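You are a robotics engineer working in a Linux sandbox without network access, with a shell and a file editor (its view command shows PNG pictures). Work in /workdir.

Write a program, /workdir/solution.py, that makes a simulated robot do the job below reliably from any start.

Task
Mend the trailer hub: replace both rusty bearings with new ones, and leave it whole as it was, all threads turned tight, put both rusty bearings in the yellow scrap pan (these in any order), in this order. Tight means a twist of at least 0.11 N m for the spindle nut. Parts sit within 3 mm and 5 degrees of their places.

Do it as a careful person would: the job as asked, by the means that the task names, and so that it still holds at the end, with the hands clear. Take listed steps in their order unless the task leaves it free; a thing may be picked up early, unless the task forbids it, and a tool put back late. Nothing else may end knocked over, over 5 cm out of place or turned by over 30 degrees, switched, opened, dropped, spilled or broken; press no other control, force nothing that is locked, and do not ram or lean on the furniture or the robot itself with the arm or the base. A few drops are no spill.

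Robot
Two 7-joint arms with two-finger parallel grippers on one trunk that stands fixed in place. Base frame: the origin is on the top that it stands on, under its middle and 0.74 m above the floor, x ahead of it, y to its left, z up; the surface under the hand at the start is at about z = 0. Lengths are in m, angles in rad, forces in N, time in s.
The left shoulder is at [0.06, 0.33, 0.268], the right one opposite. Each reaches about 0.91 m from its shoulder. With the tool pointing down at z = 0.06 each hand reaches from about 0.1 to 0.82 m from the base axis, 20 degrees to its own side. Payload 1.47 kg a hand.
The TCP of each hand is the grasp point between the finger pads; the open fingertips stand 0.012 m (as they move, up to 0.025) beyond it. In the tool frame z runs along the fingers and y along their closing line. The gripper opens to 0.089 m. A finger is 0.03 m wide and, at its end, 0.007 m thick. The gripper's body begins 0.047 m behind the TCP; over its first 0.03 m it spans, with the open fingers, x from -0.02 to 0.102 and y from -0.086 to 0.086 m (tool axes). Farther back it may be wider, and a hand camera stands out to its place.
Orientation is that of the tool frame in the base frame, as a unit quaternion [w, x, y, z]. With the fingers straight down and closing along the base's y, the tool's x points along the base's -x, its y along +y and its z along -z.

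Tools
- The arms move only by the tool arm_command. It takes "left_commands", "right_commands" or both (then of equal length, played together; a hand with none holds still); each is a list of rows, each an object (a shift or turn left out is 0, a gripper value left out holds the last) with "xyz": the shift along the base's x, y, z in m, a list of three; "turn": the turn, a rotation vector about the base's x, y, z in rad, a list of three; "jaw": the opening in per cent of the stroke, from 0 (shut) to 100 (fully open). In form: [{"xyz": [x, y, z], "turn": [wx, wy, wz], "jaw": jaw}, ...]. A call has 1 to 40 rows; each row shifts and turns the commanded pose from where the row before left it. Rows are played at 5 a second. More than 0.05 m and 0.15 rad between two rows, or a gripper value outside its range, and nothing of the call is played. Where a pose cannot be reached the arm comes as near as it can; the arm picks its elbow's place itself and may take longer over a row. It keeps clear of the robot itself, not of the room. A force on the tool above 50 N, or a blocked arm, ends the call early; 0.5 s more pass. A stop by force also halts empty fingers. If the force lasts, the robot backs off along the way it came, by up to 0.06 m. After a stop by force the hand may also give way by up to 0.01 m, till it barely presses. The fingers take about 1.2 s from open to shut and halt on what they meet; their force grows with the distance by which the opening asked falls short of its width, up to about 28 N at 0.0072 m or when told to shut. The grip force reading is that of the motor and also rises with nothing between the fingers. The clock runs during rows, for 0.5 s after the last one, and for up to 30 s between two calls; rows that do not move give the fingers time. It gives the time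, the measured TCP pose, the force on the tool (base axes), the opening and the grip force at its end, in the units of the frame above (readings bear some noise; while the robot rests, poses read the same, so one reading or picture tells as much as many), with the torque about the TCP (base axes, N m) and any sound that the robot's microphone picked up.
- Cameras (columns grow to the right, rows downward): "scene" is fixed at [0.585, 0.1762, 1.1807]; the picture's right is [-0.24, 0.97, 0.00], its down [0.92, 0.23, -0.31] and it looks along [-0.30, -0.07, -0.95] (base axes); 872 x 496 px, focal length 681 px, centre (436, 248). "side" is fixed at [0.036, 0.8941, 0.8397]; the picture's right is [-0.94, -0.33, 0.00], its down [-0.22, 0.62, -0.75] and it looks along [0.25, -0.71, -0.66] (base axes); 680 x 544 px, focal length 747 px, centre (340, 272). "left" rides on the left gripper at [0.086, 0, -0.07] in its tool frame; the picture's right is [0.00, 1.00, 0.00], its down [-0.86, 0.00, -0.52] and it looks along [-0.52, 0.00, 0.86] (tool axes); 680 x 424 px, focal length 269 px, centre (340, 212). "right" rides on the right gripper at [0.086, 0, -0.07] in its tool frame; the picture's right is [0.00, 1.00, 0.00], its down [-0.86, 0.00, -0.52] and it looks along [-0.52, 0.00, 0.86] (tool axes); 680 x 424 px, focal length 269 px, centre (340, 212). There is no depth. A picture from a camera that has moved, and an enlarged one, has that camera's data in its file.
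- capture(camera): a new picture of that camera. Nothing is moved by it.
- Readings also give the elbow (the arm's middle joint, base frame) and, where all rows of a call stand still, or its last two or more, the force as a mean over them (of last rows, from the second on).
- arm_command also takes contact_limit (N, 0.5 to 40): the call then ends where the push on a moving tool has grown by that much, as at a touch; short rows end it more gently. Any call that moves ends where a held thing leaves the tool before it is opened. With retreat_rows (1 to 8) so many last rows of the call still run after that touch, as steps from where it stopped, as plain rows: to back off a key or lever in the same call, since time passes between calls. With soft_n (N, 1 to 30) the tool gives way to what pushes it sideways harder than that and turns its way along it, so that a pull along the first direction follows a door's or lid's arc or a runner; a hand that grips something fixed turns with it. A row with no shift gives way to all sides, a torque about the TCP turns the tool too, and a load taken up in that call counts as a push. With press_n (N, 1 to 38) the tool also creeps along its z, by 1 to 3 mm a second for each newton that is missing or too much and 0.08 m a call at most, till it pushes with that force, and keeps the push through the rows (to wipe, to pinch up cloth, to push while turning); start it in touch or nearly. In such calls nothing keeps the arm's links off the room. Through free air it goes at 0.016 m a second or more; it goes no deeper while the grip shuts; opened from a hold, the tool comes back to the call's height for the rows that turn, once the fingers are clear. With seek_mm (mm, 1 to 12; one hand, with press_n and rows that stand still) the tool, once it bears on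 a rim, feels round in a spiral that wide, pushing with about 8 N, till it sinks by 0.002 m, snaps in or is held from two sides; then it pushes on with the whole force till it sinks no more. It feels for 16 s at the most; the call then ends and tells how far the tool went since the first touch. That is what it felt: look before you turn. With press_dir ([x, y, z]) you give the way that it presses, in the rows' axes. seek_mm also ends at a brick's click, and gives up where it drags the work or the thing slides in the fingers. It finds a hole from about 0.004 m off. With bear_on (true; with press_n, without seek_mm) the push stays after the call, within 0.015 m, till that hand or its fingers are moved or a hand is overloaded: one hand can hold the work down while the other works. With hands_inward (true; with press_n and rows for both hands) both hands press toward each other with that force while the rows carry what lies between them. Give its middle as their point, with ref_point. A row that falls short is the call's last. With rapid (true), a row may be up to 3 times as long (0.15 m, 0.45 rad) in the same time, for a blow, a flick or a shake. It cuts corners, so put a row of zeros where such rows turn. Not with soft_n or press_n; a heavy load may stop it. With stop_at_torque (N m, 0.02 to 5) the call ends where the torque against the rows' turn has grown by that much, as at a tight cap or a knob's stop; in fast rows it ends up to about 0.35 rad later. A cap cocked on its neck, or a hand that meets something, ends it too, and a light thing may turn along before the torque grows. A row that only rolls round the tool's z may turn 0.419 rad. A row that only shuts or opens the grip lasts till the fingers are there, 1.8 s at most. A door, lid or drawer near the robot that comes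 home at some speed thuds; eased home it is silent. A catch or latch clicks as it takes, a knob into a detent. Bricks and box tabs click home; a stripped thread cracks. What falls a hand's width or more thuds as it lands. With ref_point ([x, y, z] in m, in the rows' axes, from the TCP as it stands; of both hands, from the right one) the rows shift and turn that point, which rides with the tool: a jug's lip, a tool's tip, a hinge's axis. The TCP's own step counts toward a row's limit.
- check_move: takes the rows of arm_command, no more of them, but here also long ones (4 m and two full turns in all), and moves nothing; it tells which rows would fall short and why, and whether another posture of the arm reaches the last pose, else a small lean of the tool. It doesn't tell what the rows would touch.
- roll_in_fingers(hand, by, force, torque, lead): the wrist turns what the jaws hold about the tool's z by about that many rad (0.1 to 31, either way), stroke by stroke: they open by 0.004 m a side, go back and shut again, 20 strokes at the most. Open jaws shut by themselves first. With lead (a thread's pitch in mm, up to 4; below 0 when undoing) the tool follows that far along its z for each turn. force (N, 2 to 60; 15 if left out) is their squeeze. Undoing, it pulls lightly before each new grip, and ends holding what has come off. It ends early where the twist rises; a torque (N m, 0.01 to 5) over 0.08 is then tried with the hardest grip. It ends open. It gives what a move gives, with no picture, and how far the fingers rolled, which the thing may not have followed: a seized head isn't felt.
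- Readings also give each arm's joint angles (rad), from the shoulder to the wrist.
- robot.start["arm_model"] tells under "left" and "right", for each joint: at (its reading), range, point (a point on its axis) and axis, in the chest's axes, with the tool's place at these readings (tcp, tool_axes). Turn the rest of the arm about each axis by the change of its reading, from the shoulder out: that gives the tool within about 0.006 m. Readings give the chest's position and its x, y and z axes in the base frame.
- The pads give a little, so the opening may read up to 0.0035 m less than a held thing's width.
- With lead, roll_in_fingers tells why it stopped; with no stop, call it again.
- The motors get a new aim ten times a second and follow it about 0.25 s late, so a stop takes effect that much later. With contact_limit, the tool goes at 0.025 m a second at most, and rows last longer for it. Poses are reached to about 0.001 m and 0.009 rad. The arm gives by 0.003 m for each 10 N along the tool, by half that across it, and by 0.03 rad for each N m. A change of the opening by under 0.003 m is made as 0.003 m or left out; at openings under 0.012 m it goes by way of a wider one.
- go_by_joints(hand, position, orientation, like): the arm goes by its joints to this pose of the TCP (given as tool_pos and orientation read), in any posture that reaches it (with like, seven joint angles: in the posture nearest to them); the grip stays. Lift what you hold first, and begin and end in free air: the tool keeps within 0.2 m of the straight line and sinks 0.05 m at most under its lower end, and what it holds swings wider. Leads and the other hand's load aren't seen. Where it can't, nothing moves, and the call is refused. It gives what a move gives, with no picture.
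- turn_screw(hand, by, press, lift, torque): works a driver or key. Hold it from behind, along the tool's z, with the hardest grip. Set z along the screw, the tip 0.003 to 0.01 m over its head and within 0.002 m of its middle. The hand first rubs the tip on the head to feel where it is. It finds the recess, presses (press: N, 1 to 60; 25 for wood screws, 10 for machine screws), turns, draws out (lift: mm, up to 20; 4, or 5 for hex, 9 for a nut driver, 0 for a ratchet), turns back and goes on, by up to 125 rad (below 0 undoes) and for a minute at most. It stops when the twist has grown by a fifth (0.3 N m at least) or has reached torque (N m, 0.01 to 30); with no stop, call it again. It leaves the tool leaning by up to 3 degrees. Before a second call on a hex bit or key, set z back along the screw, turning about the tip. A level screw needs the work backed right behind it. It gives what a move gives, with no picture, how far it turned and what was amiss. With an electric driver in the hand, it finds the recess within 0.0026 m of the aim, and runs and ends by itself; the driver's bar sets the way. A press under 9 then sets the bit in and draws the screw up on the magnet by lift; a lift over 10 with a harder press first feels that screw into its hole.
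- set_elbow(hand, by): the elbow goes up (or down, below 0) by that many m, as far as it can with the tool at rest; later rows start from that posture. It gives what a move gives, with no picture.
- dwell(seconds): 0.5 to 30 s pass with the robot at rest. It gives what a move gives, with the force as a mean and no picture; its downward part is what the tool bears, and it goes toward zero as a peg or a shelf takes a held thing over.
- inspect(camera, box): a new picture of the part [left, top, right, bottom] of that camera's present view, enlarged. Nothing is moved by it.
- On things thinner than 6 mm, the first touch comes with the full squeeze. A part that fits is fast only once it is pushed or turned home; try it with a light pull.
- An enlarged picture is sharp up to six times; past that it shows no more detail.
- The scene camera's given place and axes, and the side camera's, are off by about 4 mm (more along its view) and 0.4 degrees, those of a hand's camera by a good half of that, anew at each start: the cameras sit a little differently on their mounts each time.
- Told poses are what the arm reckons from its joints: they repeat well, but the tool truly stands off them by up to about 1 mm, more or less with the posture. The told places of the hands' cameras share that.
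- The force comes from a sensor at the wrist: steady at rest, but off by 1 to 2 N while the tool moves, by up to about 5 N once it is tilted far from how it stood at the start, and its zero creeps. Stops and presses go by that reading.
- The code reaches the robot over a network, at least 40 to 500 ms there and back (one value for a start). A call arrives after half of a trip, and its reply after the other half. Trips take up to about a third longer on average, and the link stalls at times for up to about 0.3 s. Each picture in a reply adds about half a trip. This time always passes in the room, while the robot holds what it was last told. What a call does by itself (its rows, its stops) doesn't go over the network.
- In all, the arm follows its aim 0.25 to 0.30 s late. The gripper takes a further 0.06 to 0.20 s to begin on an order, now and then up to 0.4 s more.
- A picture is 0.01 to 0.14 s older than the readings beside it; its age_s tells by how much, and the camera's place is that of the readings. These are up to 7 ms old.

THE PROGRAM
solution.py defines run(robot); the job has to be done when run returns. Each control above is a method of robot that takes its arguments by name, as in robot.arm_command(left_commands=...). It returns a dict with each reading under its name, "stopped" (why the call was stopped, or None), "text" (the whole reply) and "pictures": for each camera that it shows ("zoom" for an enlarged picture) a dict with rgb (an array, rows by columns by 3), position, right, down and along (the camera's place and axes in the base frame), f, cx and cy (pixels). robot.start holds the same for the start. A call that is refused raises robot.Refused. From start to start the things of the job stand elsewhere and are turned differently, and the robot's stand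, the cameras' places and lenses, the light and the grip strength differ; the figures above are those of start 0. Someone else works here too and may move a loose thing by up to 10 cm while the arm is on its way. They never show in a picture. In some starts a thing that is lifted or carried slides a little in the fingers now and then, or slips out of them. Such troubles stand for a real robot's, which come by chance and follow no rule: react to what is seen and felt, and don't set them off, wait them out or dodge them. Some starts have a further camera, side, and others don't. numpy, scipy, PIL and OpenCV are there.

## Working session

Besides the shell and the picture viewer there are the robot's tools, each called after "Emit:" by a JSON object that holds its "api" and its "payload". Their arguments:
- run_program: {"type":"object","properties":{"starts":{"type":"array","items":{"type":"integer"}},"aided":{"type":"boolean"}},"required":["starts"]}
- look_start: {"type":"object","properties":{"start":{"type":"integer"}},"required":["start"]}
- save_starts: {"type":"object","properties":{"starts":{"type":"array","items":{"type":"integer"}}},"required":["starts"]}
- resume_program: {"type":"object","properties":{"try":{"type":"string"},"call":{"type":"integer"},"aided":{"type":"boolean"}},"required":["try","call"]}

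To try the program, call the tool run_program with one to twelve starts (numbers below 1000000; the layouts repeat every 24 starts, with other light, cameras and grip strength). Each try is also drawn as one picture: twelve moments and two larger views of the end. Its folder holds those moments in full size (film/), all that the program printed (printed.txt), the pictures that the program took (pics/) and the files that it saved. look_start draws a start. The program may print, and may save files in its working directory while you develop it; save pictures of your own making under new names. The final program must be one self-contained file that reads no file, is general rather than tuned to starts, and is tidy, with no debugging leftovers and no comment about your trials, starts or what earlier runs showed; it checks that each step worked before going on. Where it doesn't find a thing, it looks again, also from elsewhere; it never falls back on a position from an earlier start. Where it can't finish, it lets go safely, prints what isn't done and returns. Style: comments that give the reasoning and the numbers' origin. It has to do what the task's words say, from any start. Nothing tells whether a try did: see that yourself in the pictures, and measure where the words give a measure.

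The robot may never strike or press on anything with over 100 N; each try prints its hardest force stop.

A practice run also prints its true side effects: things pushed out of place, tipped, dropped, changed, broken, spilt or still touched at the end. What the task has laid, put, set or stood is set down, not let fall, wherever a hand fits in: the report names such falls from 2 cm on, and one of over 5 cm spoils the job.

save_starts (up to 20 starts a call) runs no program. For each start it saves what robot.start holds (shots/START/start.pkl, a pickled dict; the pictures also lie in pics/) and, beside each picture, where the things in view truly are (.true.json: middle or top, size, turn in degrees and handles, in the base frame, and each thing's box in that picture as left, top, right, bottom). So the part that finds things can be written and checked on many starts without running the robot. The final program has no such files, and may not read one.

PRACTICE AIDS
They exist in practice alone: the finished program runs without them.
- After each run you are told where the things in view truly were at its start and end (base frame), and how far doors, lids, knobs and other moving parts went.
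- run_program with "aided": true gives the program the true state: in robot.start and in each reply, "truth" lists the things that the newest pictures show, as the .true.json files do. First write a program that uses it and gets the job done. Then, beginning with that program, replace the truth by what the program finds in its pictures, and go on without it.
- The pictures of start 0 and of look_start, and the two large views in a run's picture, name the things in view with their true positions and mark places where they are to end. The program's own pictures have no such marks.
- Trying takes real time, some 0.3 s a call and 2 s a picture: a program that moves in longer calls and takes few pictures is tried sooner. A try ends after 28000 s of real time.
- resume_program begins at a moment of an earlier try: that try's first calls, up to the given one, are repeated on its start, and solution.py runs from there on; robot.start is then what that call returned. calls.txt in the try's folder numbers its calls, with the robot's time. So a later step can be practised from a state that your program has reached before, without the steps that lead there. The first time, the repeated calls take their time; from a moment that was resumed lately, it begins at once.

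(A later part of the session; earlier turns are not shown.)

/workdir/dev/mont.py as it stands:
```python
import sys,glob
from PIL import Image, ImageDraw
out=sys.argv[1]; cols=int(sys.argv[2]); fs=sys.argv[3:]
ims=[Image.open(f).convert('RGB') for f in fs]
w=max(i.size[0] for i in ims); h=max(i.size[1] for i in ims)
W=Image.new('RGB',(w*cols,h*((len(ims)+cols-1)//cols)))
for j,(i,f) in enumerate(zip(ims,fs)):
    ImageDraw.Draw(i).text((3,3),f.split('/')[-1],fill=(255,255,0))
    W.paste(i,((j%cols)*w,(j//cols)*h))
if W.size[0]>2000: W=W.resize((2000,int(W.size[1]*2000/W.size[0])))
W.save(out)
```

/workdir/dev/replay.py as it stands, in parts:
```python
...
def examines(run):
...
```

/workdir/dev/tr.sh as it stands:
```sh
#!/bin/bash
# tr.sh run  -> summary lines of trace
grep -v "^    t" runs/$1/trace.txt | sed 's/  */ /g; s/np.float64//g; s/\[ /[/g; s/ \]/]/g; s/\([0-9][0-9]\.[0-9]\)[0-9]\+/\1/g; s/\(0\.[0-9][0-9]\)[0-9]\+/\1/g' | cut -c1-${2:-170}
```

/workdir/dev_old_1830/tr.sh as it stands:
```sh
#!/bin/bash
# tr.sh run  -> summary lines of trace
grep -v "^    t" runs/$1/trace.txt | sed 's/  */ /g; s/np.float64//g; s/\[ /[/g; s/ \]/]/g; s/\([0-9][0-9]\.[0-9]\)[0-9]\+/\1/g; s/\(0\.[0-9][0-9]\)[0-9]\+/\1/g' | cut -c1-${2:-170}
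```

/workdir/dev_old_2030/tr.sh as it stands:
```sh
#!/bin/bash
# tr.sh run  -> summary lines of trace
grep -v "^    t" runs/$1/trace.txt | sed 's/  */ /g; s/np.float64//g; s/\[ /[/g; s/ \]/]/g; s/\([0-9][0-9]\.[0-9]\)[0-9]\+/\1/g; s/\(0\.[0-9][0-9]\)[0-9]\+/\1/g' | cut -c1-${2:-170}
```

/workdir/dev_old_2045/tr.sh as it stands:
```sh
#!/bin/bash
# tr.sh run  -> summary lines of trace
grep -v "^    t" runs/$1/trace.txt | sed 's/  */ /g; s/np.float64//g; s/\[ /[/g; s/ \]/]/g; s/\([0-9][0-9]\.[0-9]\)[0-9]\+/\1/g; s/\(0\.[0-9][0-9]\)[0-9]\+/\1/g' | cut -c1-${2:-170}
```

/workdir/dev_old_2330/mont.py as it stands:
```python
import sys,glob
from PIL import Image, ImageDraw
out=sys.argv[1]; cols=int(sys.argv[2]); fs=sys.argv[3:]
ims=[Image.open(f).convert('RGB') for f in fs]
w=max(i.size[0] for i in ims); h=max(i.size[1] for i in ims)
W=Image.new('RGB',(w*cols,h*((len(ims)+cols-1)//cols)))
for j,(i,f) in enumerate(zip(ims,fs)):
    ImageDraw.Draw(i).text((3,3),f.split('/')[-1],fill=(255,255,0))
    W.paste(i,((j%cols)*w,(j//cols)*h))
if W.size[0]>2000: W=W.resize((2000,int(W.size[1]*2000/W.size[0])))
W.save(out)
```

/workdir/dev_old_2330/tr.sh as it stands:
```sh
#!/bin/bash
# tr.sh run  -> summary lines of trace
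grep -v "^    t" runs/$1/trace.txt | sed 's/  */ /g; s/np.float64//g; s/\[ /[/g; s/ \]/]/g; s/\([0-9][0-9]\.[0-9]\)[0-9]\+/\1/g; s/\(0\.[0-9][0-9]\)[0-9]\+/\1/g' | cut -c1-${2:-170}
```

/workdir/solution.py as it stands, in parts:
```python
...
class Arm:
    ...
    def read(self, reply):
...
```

```bash
cd /workdir; for s in 88 93; do dev/tr.sh 035_start$s 230 | grep -B1 -A6 "EXAMINED spacer.*score 0.[3-9]" | tail -14;  done; cat > /tmp/t27.py <<'EOF'
import os,time,pickle; os.chdir('/tmp')
exec(open('/workdir/solution.py').read()); exec(open('/workdir/dev/tools.py').read()); exec(open('/workdir/dev/replay.py').read())
for run in ('035_start88','035_start93'):
    E=[e for e in examines(run) if e['name']=='spacer' and e['old'][2]>0.3]
    print(*E[-1]['files'])
EOF
python3 dev/mont.py /tmp/m.png 2 $(python3 /tmp/t27.py)
```

```text
 CHOSE left [0.41 0.27 0.10] yaw 2.09 tilt 0.0 cost 0.08
EXAMINED spacer [412.2 272.6 25.] [406.2 280.0 16.0] tilt 1.564 score 0.78 rust 0.0
TROUBLE no hand gets at the spacer
 TRUTH brass spacer (0.40, 0.28, 0.01) -2.0 90
 TRUTH hub body (0.29, 0.09, 0.04) -120.0 0
REVIEW new outer bearing [3. -9. 0.] 0.84
REVIEW dust cap [3. -6. 0.] 0.83
REVIEW spindle nut [5. -6. 0.] 0.55
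 CHOSE left [0.40 0.15 0.11] yaw -2.09 tilt 0.0 cost 0.41
EXAMINED spacer [403.3 157.0 25.] [410.7 166.5 16.1] tilt 1.562 score 0.75 rust 0.0
STEP taking the rusty inner bearing off
STAND [241.5 249.4] 0.5 [('rusty inner bearing', (76.0), 0.0, 0.81)]
ON SPINDLE? rusty inner bearing 0.81 0.12 76.0
 CHOSE left [0.24 0.25 0.09] yaw 1.31 tilt 0.78 cost 1.23
 CHOSE left [0.25 -0.09 0.04] yaw 1.83 tilt 0.78 cost 1.57
CONFIRM rusty inner bearing [260.0 -100.5 25.6] [0.84 1.818 -0.35] 0.91
```

View /tmp/m.png

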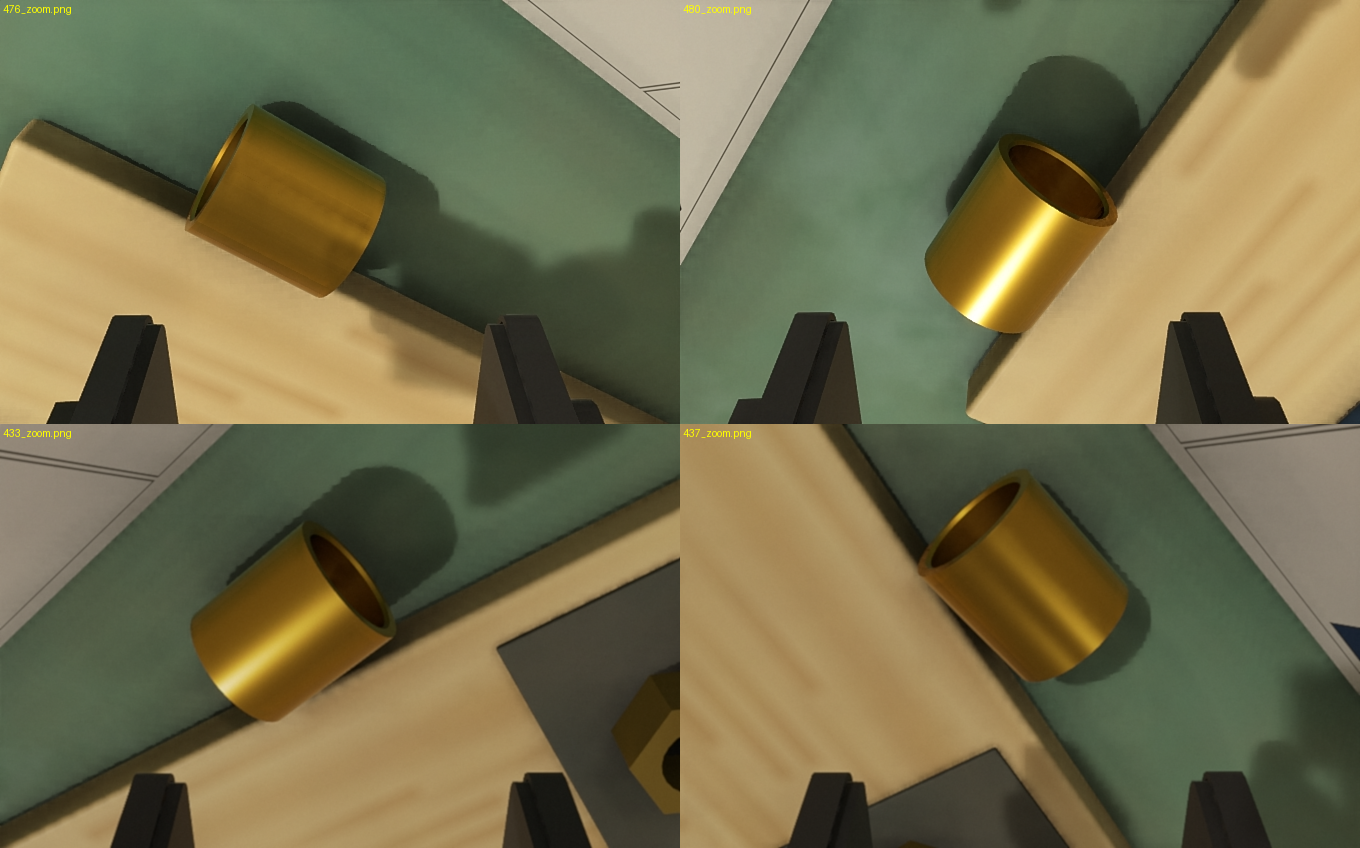

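```bash
cd /workdir; for s in 86 92; do echo == $s; grep -B7 -A5 "TROUBLE the left hand fell short" runs/035_start$s/trace.txt | cut -c1-330; done; dev/tr.sh 035_start91 200 | grep -B45 -A25 "not to be found"
```

```text
== 86
    t744/1225 l n1 d[0 0 0] w0.00 56.0  -> [200.3 -60.8  83.3] hd1.83 F[ 0.3 -0.6  0. ] T-0.03 w56.0 j[ 3.1 -1.  -1.7  2.9  0.7 -1.  -1.2] 
CONFIRM new inner bearing [205.668 -89.156  25.091] [-2.668  2.109 -0.909] 0.91
    t746/1228 l n5 d[ -2.8   1.8 -15.3] w0.01  [8] -> [198.1 -58.9  67.8] hd1.83 F[ 0.  -0.1 -0.6] T0.01 w56.0 j[ 3.1 -1.7 -1.6  2.8  0.7 -1.5 -1.8] 
    t747/1229 l n1 d[-0.3 -0.1  0.1] w0.00  [10] -> [198.3 -59.1  68.1] hd1.83 F[ 0.2 -0.6 -0.1] T0.0 w56.0 j[ 3.1 -1.7 -1.6  2.7  0.7 -1.5 -1.8] 
    t748/1229 l n1 d[-0.4  0.  -0. ] w0.00  [10] -> [198.1 -59.1  68.1] hd1.83 F[ 0.1 -0.4 -0.1] T-0.01 w56.0 j[ 3.1 -1.7 -1.6  2.7  0.7 -1.5 -1.8] 
    t749/1230 l n1 d[-0.3  0.  -0. ] w0.00  [10] -> [197.3 -58.4  68.2] hd1.83 F[ 0.3 -0.6 -0.2] T-0.02 w56.0 j[ 3.1 -1.8 -1.6  2.7  0.7 -1.5 -1.9] 
    t750/1231 l n11 d[  6.  -22.1 -22.7] w0.00  [6] -> [197.2 -58.4  68.2] hd1.83 F[ 0.4 -0.4 -0.3] T-0.02 w56.0 j[ 3.1 -1.8 -1.6  2.7  0.7 -1.5 -1.9] ['left hand out of reach, approached as far as the arm can: row 1 (row 1: joint 1 at its end (1 is at the shoulder); short by 0.003 m and 0.0 rad)']
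TROUBLE the left hand fell short of its place
    t758/1237 l n40 d[168.4 606.4 314.3] w1.07   -> [346.7 477.8 345.4] hd2.90 F[ 0.3 -0.7 -0.1] T-0.02 w56.0 j[ 1.4 -0.8 -1.1  1.8  2.5 -1.7 -3.1] ['left hand out of reach, approached as far as the arm can: row 37 (row 37: joint 6, 7 at its end (1 is at the shoulder); short by 0.022 m and 0.035 rad']
    t763/1240 l n20 d[-246.7  202.2   54.6] w1.68   -> [ 99.8 679.6 399.3] hd-1.70 F[ 0.3 -0.5 -0.5] T-0.02 w56.0 j[ 0.7 -0.3 -1.8  1.4  2.8 -1.7 -2.8] 
  JOINTS left [0.101 0.68  0.4  ] [-1.403 -0.393 -0.04   1.932 -0.014  1.604 -0.002]
    t773/1248 l n18 d[279.5 -79.8  -0.1] w-1.44   -> [379.2 600.2 400.4] hd-3.14 F[ 0.  -0.3 -0.4] T-0.01 w56.0 j[-1.  -0.2  0.2  1.7  0.   1.6 -0.7] 
REVIEW new inner bearing [ 4. -7.  0.] 0.9
== 92
    t658/1143 l n3 d[0 0 0] w0.00   -> [242.7 257.4  96.9] hd1.31 F[-2.4 -0.3  1.9] T-0.02 w40.0 j[ 0.7 -0.9 -1.3  3.  -0.2  1.  -1.9] 
    t660/1146 l n4 d[-0.4 -0.   0. ] w0.00   -> [242.7 257.4  96.9] hd1.31 F[-0.8  0.3  0.9] T0.02 w40.0 j[ 0.7 -0.9 -1.3  3.  -0.2  1.  -1.9] 
    t661/1149 l n4 d[-0.2  0.1  0. ] w0.00   -> [242.7 257.4  96.9] hd1.31 F[-0.3 -0.2  0.8] T-0.01 w40.0 j[ 0.7 -0.9 -1.3  3.  -0.2  1.  -1.9] 
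    t667/1158 l n25 d[ 0.  0. 96.] w0.00  [10] -> [242.9 257.2 191.7] hd1.30 F[-0.1  0.3  0. ] T0.0 w40.0 j[ 0.6 -1.2 -1.   2.9 -0.1  1.3 -1.7] 
  CHOSE left [ 0.218 -0.093  0.047] yaw 1.83 tilt 0.78 cost 1.57
    t673/1166 l n24 d[ -25.2 -350.6  -70.9] w0.52   -> [217.7 -93.4 121.7] hd1.83 F[0.1 0.2 0.2] T-0.02 w40.0 j[ 3.  -0.4 -1.6  2.8  0.6 -0.6 -0.8] 
    t674/1169 l n6 d[  0.    0.  -59.8] w0.00  [8] -> [218.9 -92.3  99.9] hd1.83 F[0.1 0.3 0. ] T-0.02 w40.0 j[ 3.1 -1.  -1.6  2.7  0.9 -1.  -1.4] ['left hand out of reach, approached as far as the arm can: row 3 (row 3: joint 1 at its end (1 is at the shoulder); short by 0.009 m and 0.0 rad)']
TROUBLE the left hand fell short of its place
      TRUTH rusty bearing (0.22, -0.099, 0.079) -58.0 0
   check left [0.231 0.036 0.047] -2.88 0.78 left hand would fall short: row 10, 14, 15, 16 (row 10: the arm would meet the robot's body; short by 0.004 m and 0.052 rad; another posture of the arm reaches the last pose)
   check left [ 0.238 -0.193  0.045] 1.83 0.78 left hand would fall short: row 3, 4, 5, 6, 7, 8 (row 3: joint 1 at its end (1 is at the shoulder); short by 0.013 m and 0.0 rad; another posture of the arm reaches the last pose)
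   check left [ 0.242 -0.193  0.045] 1.31 0.78 left hand would fall short: row 7 (row 7: joint 1 at its end (1 is at the shoulder); short by 0.014 m and 0.07 rad; another posture of the arm reaches the last pose)
  CHOSE left [0.249 0.04  0.047] yaw 0.26 tilt 0.78 cost 2.04
--
    t822/1405 l n18 d[-8.2 29.1 23.2] w1.18   -> [212.1 -73.2 130. ] hd1.83 F[-0.1  0.   0.9] T0.01 w56.0 j[ 2.6 -0.3 -1.3  2.9  0.3 -0.5 -0.5] 
    t824/1407 l n5 d[  0.3  -0.  -46.1] w0.00  [8] -> [212.8 -73.6  84.6] hd1.83 F[0.1 0.2 0.7] T-0.01 w56.0 j[ 3.1 -0.9 -1.7  2.8  0.7 -1.  -1.2] 
    t825/1408 l n1 d[0 0 0] w0.00 56.0  -> [212.8 -73.5  84.6] hd1.83 F[0.2 0.  1. ] T-0.02 w56.0 j[ 3.1 -0.9 -1.7  2.8  0.7 -1.  -1.2] 
CONFIRM new inner bearing [ 220.627 -102.876   26.048] [0.235 0.496 0.048] 0.93
    t827/1411 l n5 d[ -0.1   0.8 -15.6] w0.00  [8] -> [212.9 -72.4  67.8] hd1.83 F[0.  0.  0.8] T0.0 w56.0 j[ 3.1 -1.3 -1.7  2.7  0.8 -1.2 -1.6] 
    t828/1412 l n1 d[-0.2 -0.3  1. ] w-0.00  [10] -> [212.9 -72.5  69.2] hd1.83 F[0.2 0.  0.9] T-0.02 w56.0 j[ 3.1 -1.3 -1.7  2.7  0.8 -1.2 -1.6] 
    t829/1413 l n11 d[  5.4 -21.7 -22.7] w0.00  [6] -> [214.5 -77.9  62.2] hd1.83 F[ 0.  -0.2  1. ] T0.0 w56.0 j[ 3.1 -1.7 -1.6  2.7  0.7 -1.4 -1.8] ['left hand out of reach, approached as far as the arm can: row 4 (row 4: joint 1 at its end (1 is at the shoulder); short by 0.003 m and 0.0 rad)']
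TROUBLE the left hand fell short of its place
      TRUTH new blue bearing (0.22, -0.102, 0.026) -105.0 0
    t838/1420 l n40 d[144.3 591.  303.2] w1.02   -> [348.8 472.4 345.8] hd2.90 F[ 0.  -0.2  0.8] T0.0 w56.0 j[ 1.4 -0.8 -1.2  1.8  2.5 -1.7 -3.1] ['left hand out of reach, approached as far as the arm can: row 38 (row 38: joint 6, 7 at its end (1 is at the shoulder); short by 0.007 m and 0.017 rad']
    t842/1423 l n20 d[-248.8  207.6   54.2] w1.68   -> [ 99.9 679.5 399.5] hd-1.70 F[ 0.  -0.2  0.6] T0.0 w56.0 j[ 0.7 -0.3 -1.8  1.4  2.8 -1.7 -2.9] 
  JOINTS left [0.1  0.68 0.4 ] [-1.375 -0.393 -0.059  1.932 -0.024  1.602  0.012]
    t855/1432 l n18 d[279.9 -80.   -0.1] w-1.44   -> [380.5 600.2 400.2] hd3.14 F[ 0.  -0.1  0.7] T0.0 w56.0 j[-0.9 -0.2  0.2  1.7  0.   1.6 -0.7] 
 CHOSE left [0.39 0.43 0.26] yaw -0.52 tilt 0.3 cost 1.27
 SIGHTING rusty outer bearing False [502.9 -320.2 26.2] 1.22 0.26
 CHOSE right [0.34 -0.34 0.25] yaw 3.14 tilt 0.3 cost 0.8
 SIGHTING rusty outer bearing True [217.7 -332.2 35.5] 1.56 0.4
 CHOSE right [0.24 -0.33 0.11] yaw 3.14 tilt 0.3 cost 0.3
 CHOSE right [0.23 -0.35 0.11] yaw 2.09 tilt 0.3 cost 0.57
EXAMINED rusty outer bearing [217.7 -332.2 35.5] [219.9 -347.9 44.6] tilt 1.473 score -0.19 rust 0.0
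 SIGHTING rusty outer bearing True [217.7 -332.2 35.5] 1.59 0.4
 SIGHTING rusty outer bearing True [88.3 -399.9 20.6] 1.48 0.32
 CHOSE right [0.12 -0.46 0.10] yaw 2.09 tilt 0.3 cost 1.01
 CHOSE right [0.04 -0.46 0.10] yaw 1.05 tilt 0.3 cost 1.6
EXAMINED rusty outer bearing [88.3 -399.9 20.6] [98.7 -384.3 21.0] tilt 1.091 score 0.01 rust 0.0
 SIGHTING rusty outer bearing True [202.6 -320.4 35.7] 0.84 0.32
 CHOSE right [0.22 -0.32 0.11] yaw 3.14 tilt 0.3 cost 0.3
 CHOSE right [0.24 -0.25 0.12] yaw -2.09 tilt 0.3 cost 0.82
EXAMINED rusty outer bearing [202.6 -320.4 35.7] [189.3 -347.1 28.6] tilt 1.406 score -0.03 rust 0.0
 CHOSE left [0.26 0.54 0.27] yaw -2.09 tilt 0.0 cost 0.51
 CHOSE left [0.52 0.13 0.28] yaw 3.14 tilt 0.4 cost 1.06
 CHOSE right [0.23 -0.41 0.26] yaw 2.62 tilt 0.3 cost 1.3
 CHOSE left [0.12 0.54 0.27] yaw -2.09 tilt 0.0 cost 0.55
 CHOSE right [0.50 -0.34 0.27] yaw 3.14 tilt 0.0 cost 0.5
 SIGHTING rusty outer bearing True [573.6 -221.2 29.7] 1.23 0.31
 CHOSE right [0.57 -0.22 0.11] yaw 3.14 tilt 0.0 cost 0.0
 CHOSE right [0.57 -0.22 0.11] yaw -1.57 tilt 0.0 cost 0.19
EXAMINED rusty outer bearing [573.6 -221.2 29.7] [574.4 -214.4 16.0] tilt 0.56 score 0.07 rust 0.0
 SIGHTING rusty outer bearing True [385.6 -332.3 35.5] 1.55 0.28
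 SIGHTING rusty outer bearing True [385.6 -332.3 35.5] 1.59 0.28
 CHOSE left [0.40 0.54 0.25] yaw 3.14 tilt 0.4 cost 0.94
 CHOSE right [0.53 -0.15 0.25] yaw -2.62 tilt 0.4 cost 0.9
 CHOSE right [0.53 -0.39 0.25] yaw -2.62 tilt 0.4 cost 0.96
 SIGHTING rusty outer bearing True [570.2 -222.8 29.6] 1.17 0.4
 SIGHTING rusty outer bearing True [573.4 -333.9 25.0] 1.66 0.35
 CHOSE right [0.57 -0.33 0.10] yaw 3.14 tilt 0.0 cost 0.0
 CHOSE right [0.57 -0.33 0.10] yaw 1.57 tilt 0.0 cost 0.24
EXAMINED rusty outer bearing [573.4 -333.9 25.0] [575.0 -326.5 14.7] tilt 0.16 score 0.06 rust 0.0
 SIGHTING rusty outer bearing True [729.2 -304.1 22.0] 1.15 0.31
 SIGHTING rusty outer bearing True [570.4 -333.8 23.4] 1.48 0.31
 check right [0.49 0.54 0.26] -0.0 0.3 right hand would fall short: row 29, 30, 31, 32, 33, 34, 35, 36, 37, 38, 39 (row 29: the arm is stretched; short by 0.00 m and 0.01 rad; no clear posture reaches
 CHOSE right [0.26 -0.54 0.27] yaw 2.09 tilt 0.0 cost 0.51
 CHOSE right [0.12 -0.54 0.27] yaw 2.09 tilt 0.0 cost 0.05
 CHOSE right [0.50 -0.54 0.27] yaw 2.62 tilt 0.0 cost 0.0
 SIGHTING rusty outer bearing True [326.4 -609.2 19.5] 1.63 0.28
 SIGHTING rusty outer bearing True [327.6 -609.1 20.4] 1.51 0.26
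 CHOSE right [0.53 -0.49 0.25] yaw 2.62 tilt 0.4 cost 0.41
 SIGHTING rusty outer bearing True [740.3 -447.0 23.2] 1.35 0.35
TROUBLE the rusty outer bearing is not to be found
REVIEW new inner bearing [-4. 4. 0.] 0.86
REVIEW new outer bearing [-4. 4. 0.] 0.78
REVIEW dust cap [-5. 2. 0.] 0.84
REVIEW spindle nut [-4. 2. 0.] 0.32
REVIEW washer [-5. 2. 0.] 0.9
ON SPINDLE? hub body 0.05 0.46 100.0
STAND [240.1 250.8] 0.52 [('spacer', (102.0), -0.0, 0.89)]
 CHOSE left [0.28 0.08 0.16] yaw 2.09 tilt 0.0 cost 0.0
 CHOSE left [0.28 0.08 0.16] yaw -2.09 tilt 0.0 cost 0.35
EXAMINED hub body [288.9 80.3 44.] [276.4 104.6 54.5] tilt 0.27 score 0.53 rust 0.0
STEP taking the spacer off
STAND [239.9 250.5] 0.49 [('spacer', (102.0), -0.0, 0.83)]
ON SPINDLE? spacer 0.86 0.08 102.0
 CHOSE left [0.24 0.25 0.12] yaw 2.62 tilt 0.0 cost 0.7
 CHOSE left [0.31 -0.06 0.05] yaw 2.62 tilt 0.01 cost 0.71
CONFIRM spacer [319.2 -62.5 33.6] [0.45 0.22 -0.32] 0.88
 TRUTH brass spacer (0.31, -0.06, 0.03) -90.0 0
 TRUTH hub body (0.27, 0.10, 0.05) -110.0 16
STEP taking the rusty inner bearing off
STAND [240.3 250.6] 0.45 [('rusty inner bearing', (76.0), -0.0, 0.76)]
ON SPINDLE? rusty inner bearing 0.77 0.09 76.0
 CHOSE left [0.24 0.25 0.09] yaw 1.31 tilt 0.78 cost 1.23
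 CHOSE left [0.23 -0.17 0.04] yaw 1.83 tilt 0.78 cost 2.23
CONFIRM rusty inner bearing [237.3 -181.6 23.8] [-0.58 1.109 -0.19] 0.92
 TRUTH rusty bearing (0.23, -0.18, 0.02) -60.0 0
```

```bash
cd /workdir; cat /tmp/fk.py; cat /tmp/t24.py; grep -h -B1 -A2 "ELBOW" runs/03[45]*/trace.txt | cut -c1-220 | head -40; grep -c "fell short" runs/03[2-5]*/printed.txt | grep -v ":0"
```

```text
import pickle,glob,re,numpy as np
from scipy.spatial.transform import Rotation as Ro
np.set_printoptions(precision=3,suppress=True,linewidth=200)
s=pickle.load(open(sorted(glob.glob('/workdir/shots/*/start.pkl'))[0],'rb'))
def fk(side,q):
    m=s['arm_model'][side]; P=np.array(m['point']+[m['tcp']]); A=np.array(m['axis']+[np.array(m['tool_axes'])[2]]); 
    for i in range(7):
        R=Ro.from_rotvec(A[i]*(q[i]-m['at'][i])).as_matrix(); P[i+1:]=(P[i+1:]-P[i])@R.T+P[i]; A[i+1:]=A[i+1:]@R.T
    return P+[0,0,0.268],A
if __name__=='__main__':
  for q in ([1.5,-1.6,-2.,3.,-1.6,0.9,-0.6],[1.2,0.4,-0.4,2.9,-0.3,-0.9,0.2],[2.4,-1.4,-1.9,2.8,-2.5,0.9,1.1],[0.9,-1.1,-0.5,3.1,-0.5,1.2,-0.8]):
    P,A=fk('left',q); print(q,'elbow',P[3],'wrist',P[4],'j7',P[6],'tcp',P[7],'forearm axis',A[4])
exec(open('/tmp/fk.py').read().split("if __name__")[0])
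def refine(side,q,p):
    q=np.array(q,float)
    for _ in range(2):
        P,A=fk(side,q); J=np.array([np.cross(A[i],P[7]-P[i]) for i in range(7)]).T
        q+=np.linalg.pinv(J)@(p-P[7])
    return fk(side,q)
for f in sorted(glob.glob('/workdir/runs/03[0-9]*/trace.txt')+glob.glob('/workdir/runs/027*/trace.txt')):
    stand=None; last=None; step=''; rows=[]
    for l in open(f):
        m=re.match(r'STAND \[(.*?)\]',l)
        if m: stand=np.array(m[1].split(),float)/1000
        if l.startswith('STEP'): step=l[5:].strip()
        m=re.match(r'    t(\d+)/\d+ (\w) .*-> \[(.*?)\] hd(\S+) .* j\[(.*?)\]',l)
        if m and stand is not None:
            p=np.array(m[3].split(),float)/1000
            if p[2]>0.11: continue
            q=np.array(m[5].split(),float); side='left' if m[2]=='l' else 'right'
            P,A=fk(side,q)
            if P[4,2]>0.25: continue
            P,A=refine(side,q,p)
            pts=P[4]+np.linspace(0,0.25,26)[:,None]*A[4]
            d=np.hypot(np.linalg.norm(pts[:,:2]-stand,axis=1),np.maximum(pts[:,2]-0.15,0))
            rows.append((step,d.min(),int(d.argmin()),p,float(m[4]),P[4],P[3],q,m[1],m[2]))
    for st,g in __import__('itertools').groupby(rows,key=lambda r:r[0]):
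        r=min(g,key=lambda r:r[1]); print(f.split('/')[3],r[9],st[:22].ljust(22),'d %.3f at%2d'%r[1:3],'tcp',r[3],'hd',r[4],'W',r[5],'Ez %.2f'%r[6][2],r[7])
    t1023/1744 l n28 d[  14.2 -137.4  -70.7] w-2.46   -> [251.6 212.6 129. ] hd0.53 F[ 0.3  0.  -0.4] T-0.01 w56.0 j[ 1.6 -1.7 -1.5  2.5 -0.7  1.7 -1.5] 
  ELBOW left [0.251 0.212 0.129] [0.105 0.582 0.419] [ 1.545 -1.052 -1.438  2.601 -0.38   1.368 -1.895]
    t1027/1746 l n5 d[  0.5   0.8 -45.3] w0.00  [8] -> [252.4 213.2  83.5] hd0.52 F[0.2 0.2 0. ] T0.0 w56.0 j[ 1.6 -1.  -1.6  2.6 -0.5  1.3 -1.9] 
    t1028/1747 l n1 d[0 0 0] w0.00 56.0  -> [252.4 213.2  83.6] hd0.52 F[ 0.3  0.1 -0.1] T0.0 w56.0 j[ 1.6 -1.  -1.6  2.6 -0.5  1.3 -1.9] 
--
    t1277/1898 l n20 d[  6.  -10.8  75.3] w0.00   -> [229.9  77.2 123.3] hd0.77 F[-1.2 -0.9 -1.2] T0.03 w30.8 j[ 1.9 -1.3 -1.5  2.7 -0.6  1.  -1.3] 
  ELBOW left [0.23  0.077 0.123] [0.18  0.561 0.412] [ 1.845 -1.072 -1.489  2.737 -0.387  0.857 -1.485]
    t1281/1905 l n6 d[ -0.5  -1.2 -59.2] w0.00  [8] -> [229.6  75.6  63.6] hd0.77 F[-0.9 -0.8 -0.9] T0.02 w30.8 j[ 2.  -1.  -1.7  2.7 -0.5  0.7 -1.6] 
    t1283/1907 l n3 d[0 0 0] w0.00   -> [229.4  75.7  63.7] hd0.77 F[-1.  -0.9 -1. ] T0.02 w30.8 j[ 2.  -1.  -1.7  2.7 -0.5  0.7 -1.6] 
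runs/033_start56/printed.txt:2
runs/035_start86/printed.txt:1
runs/035_start92/printed.txt:2
```

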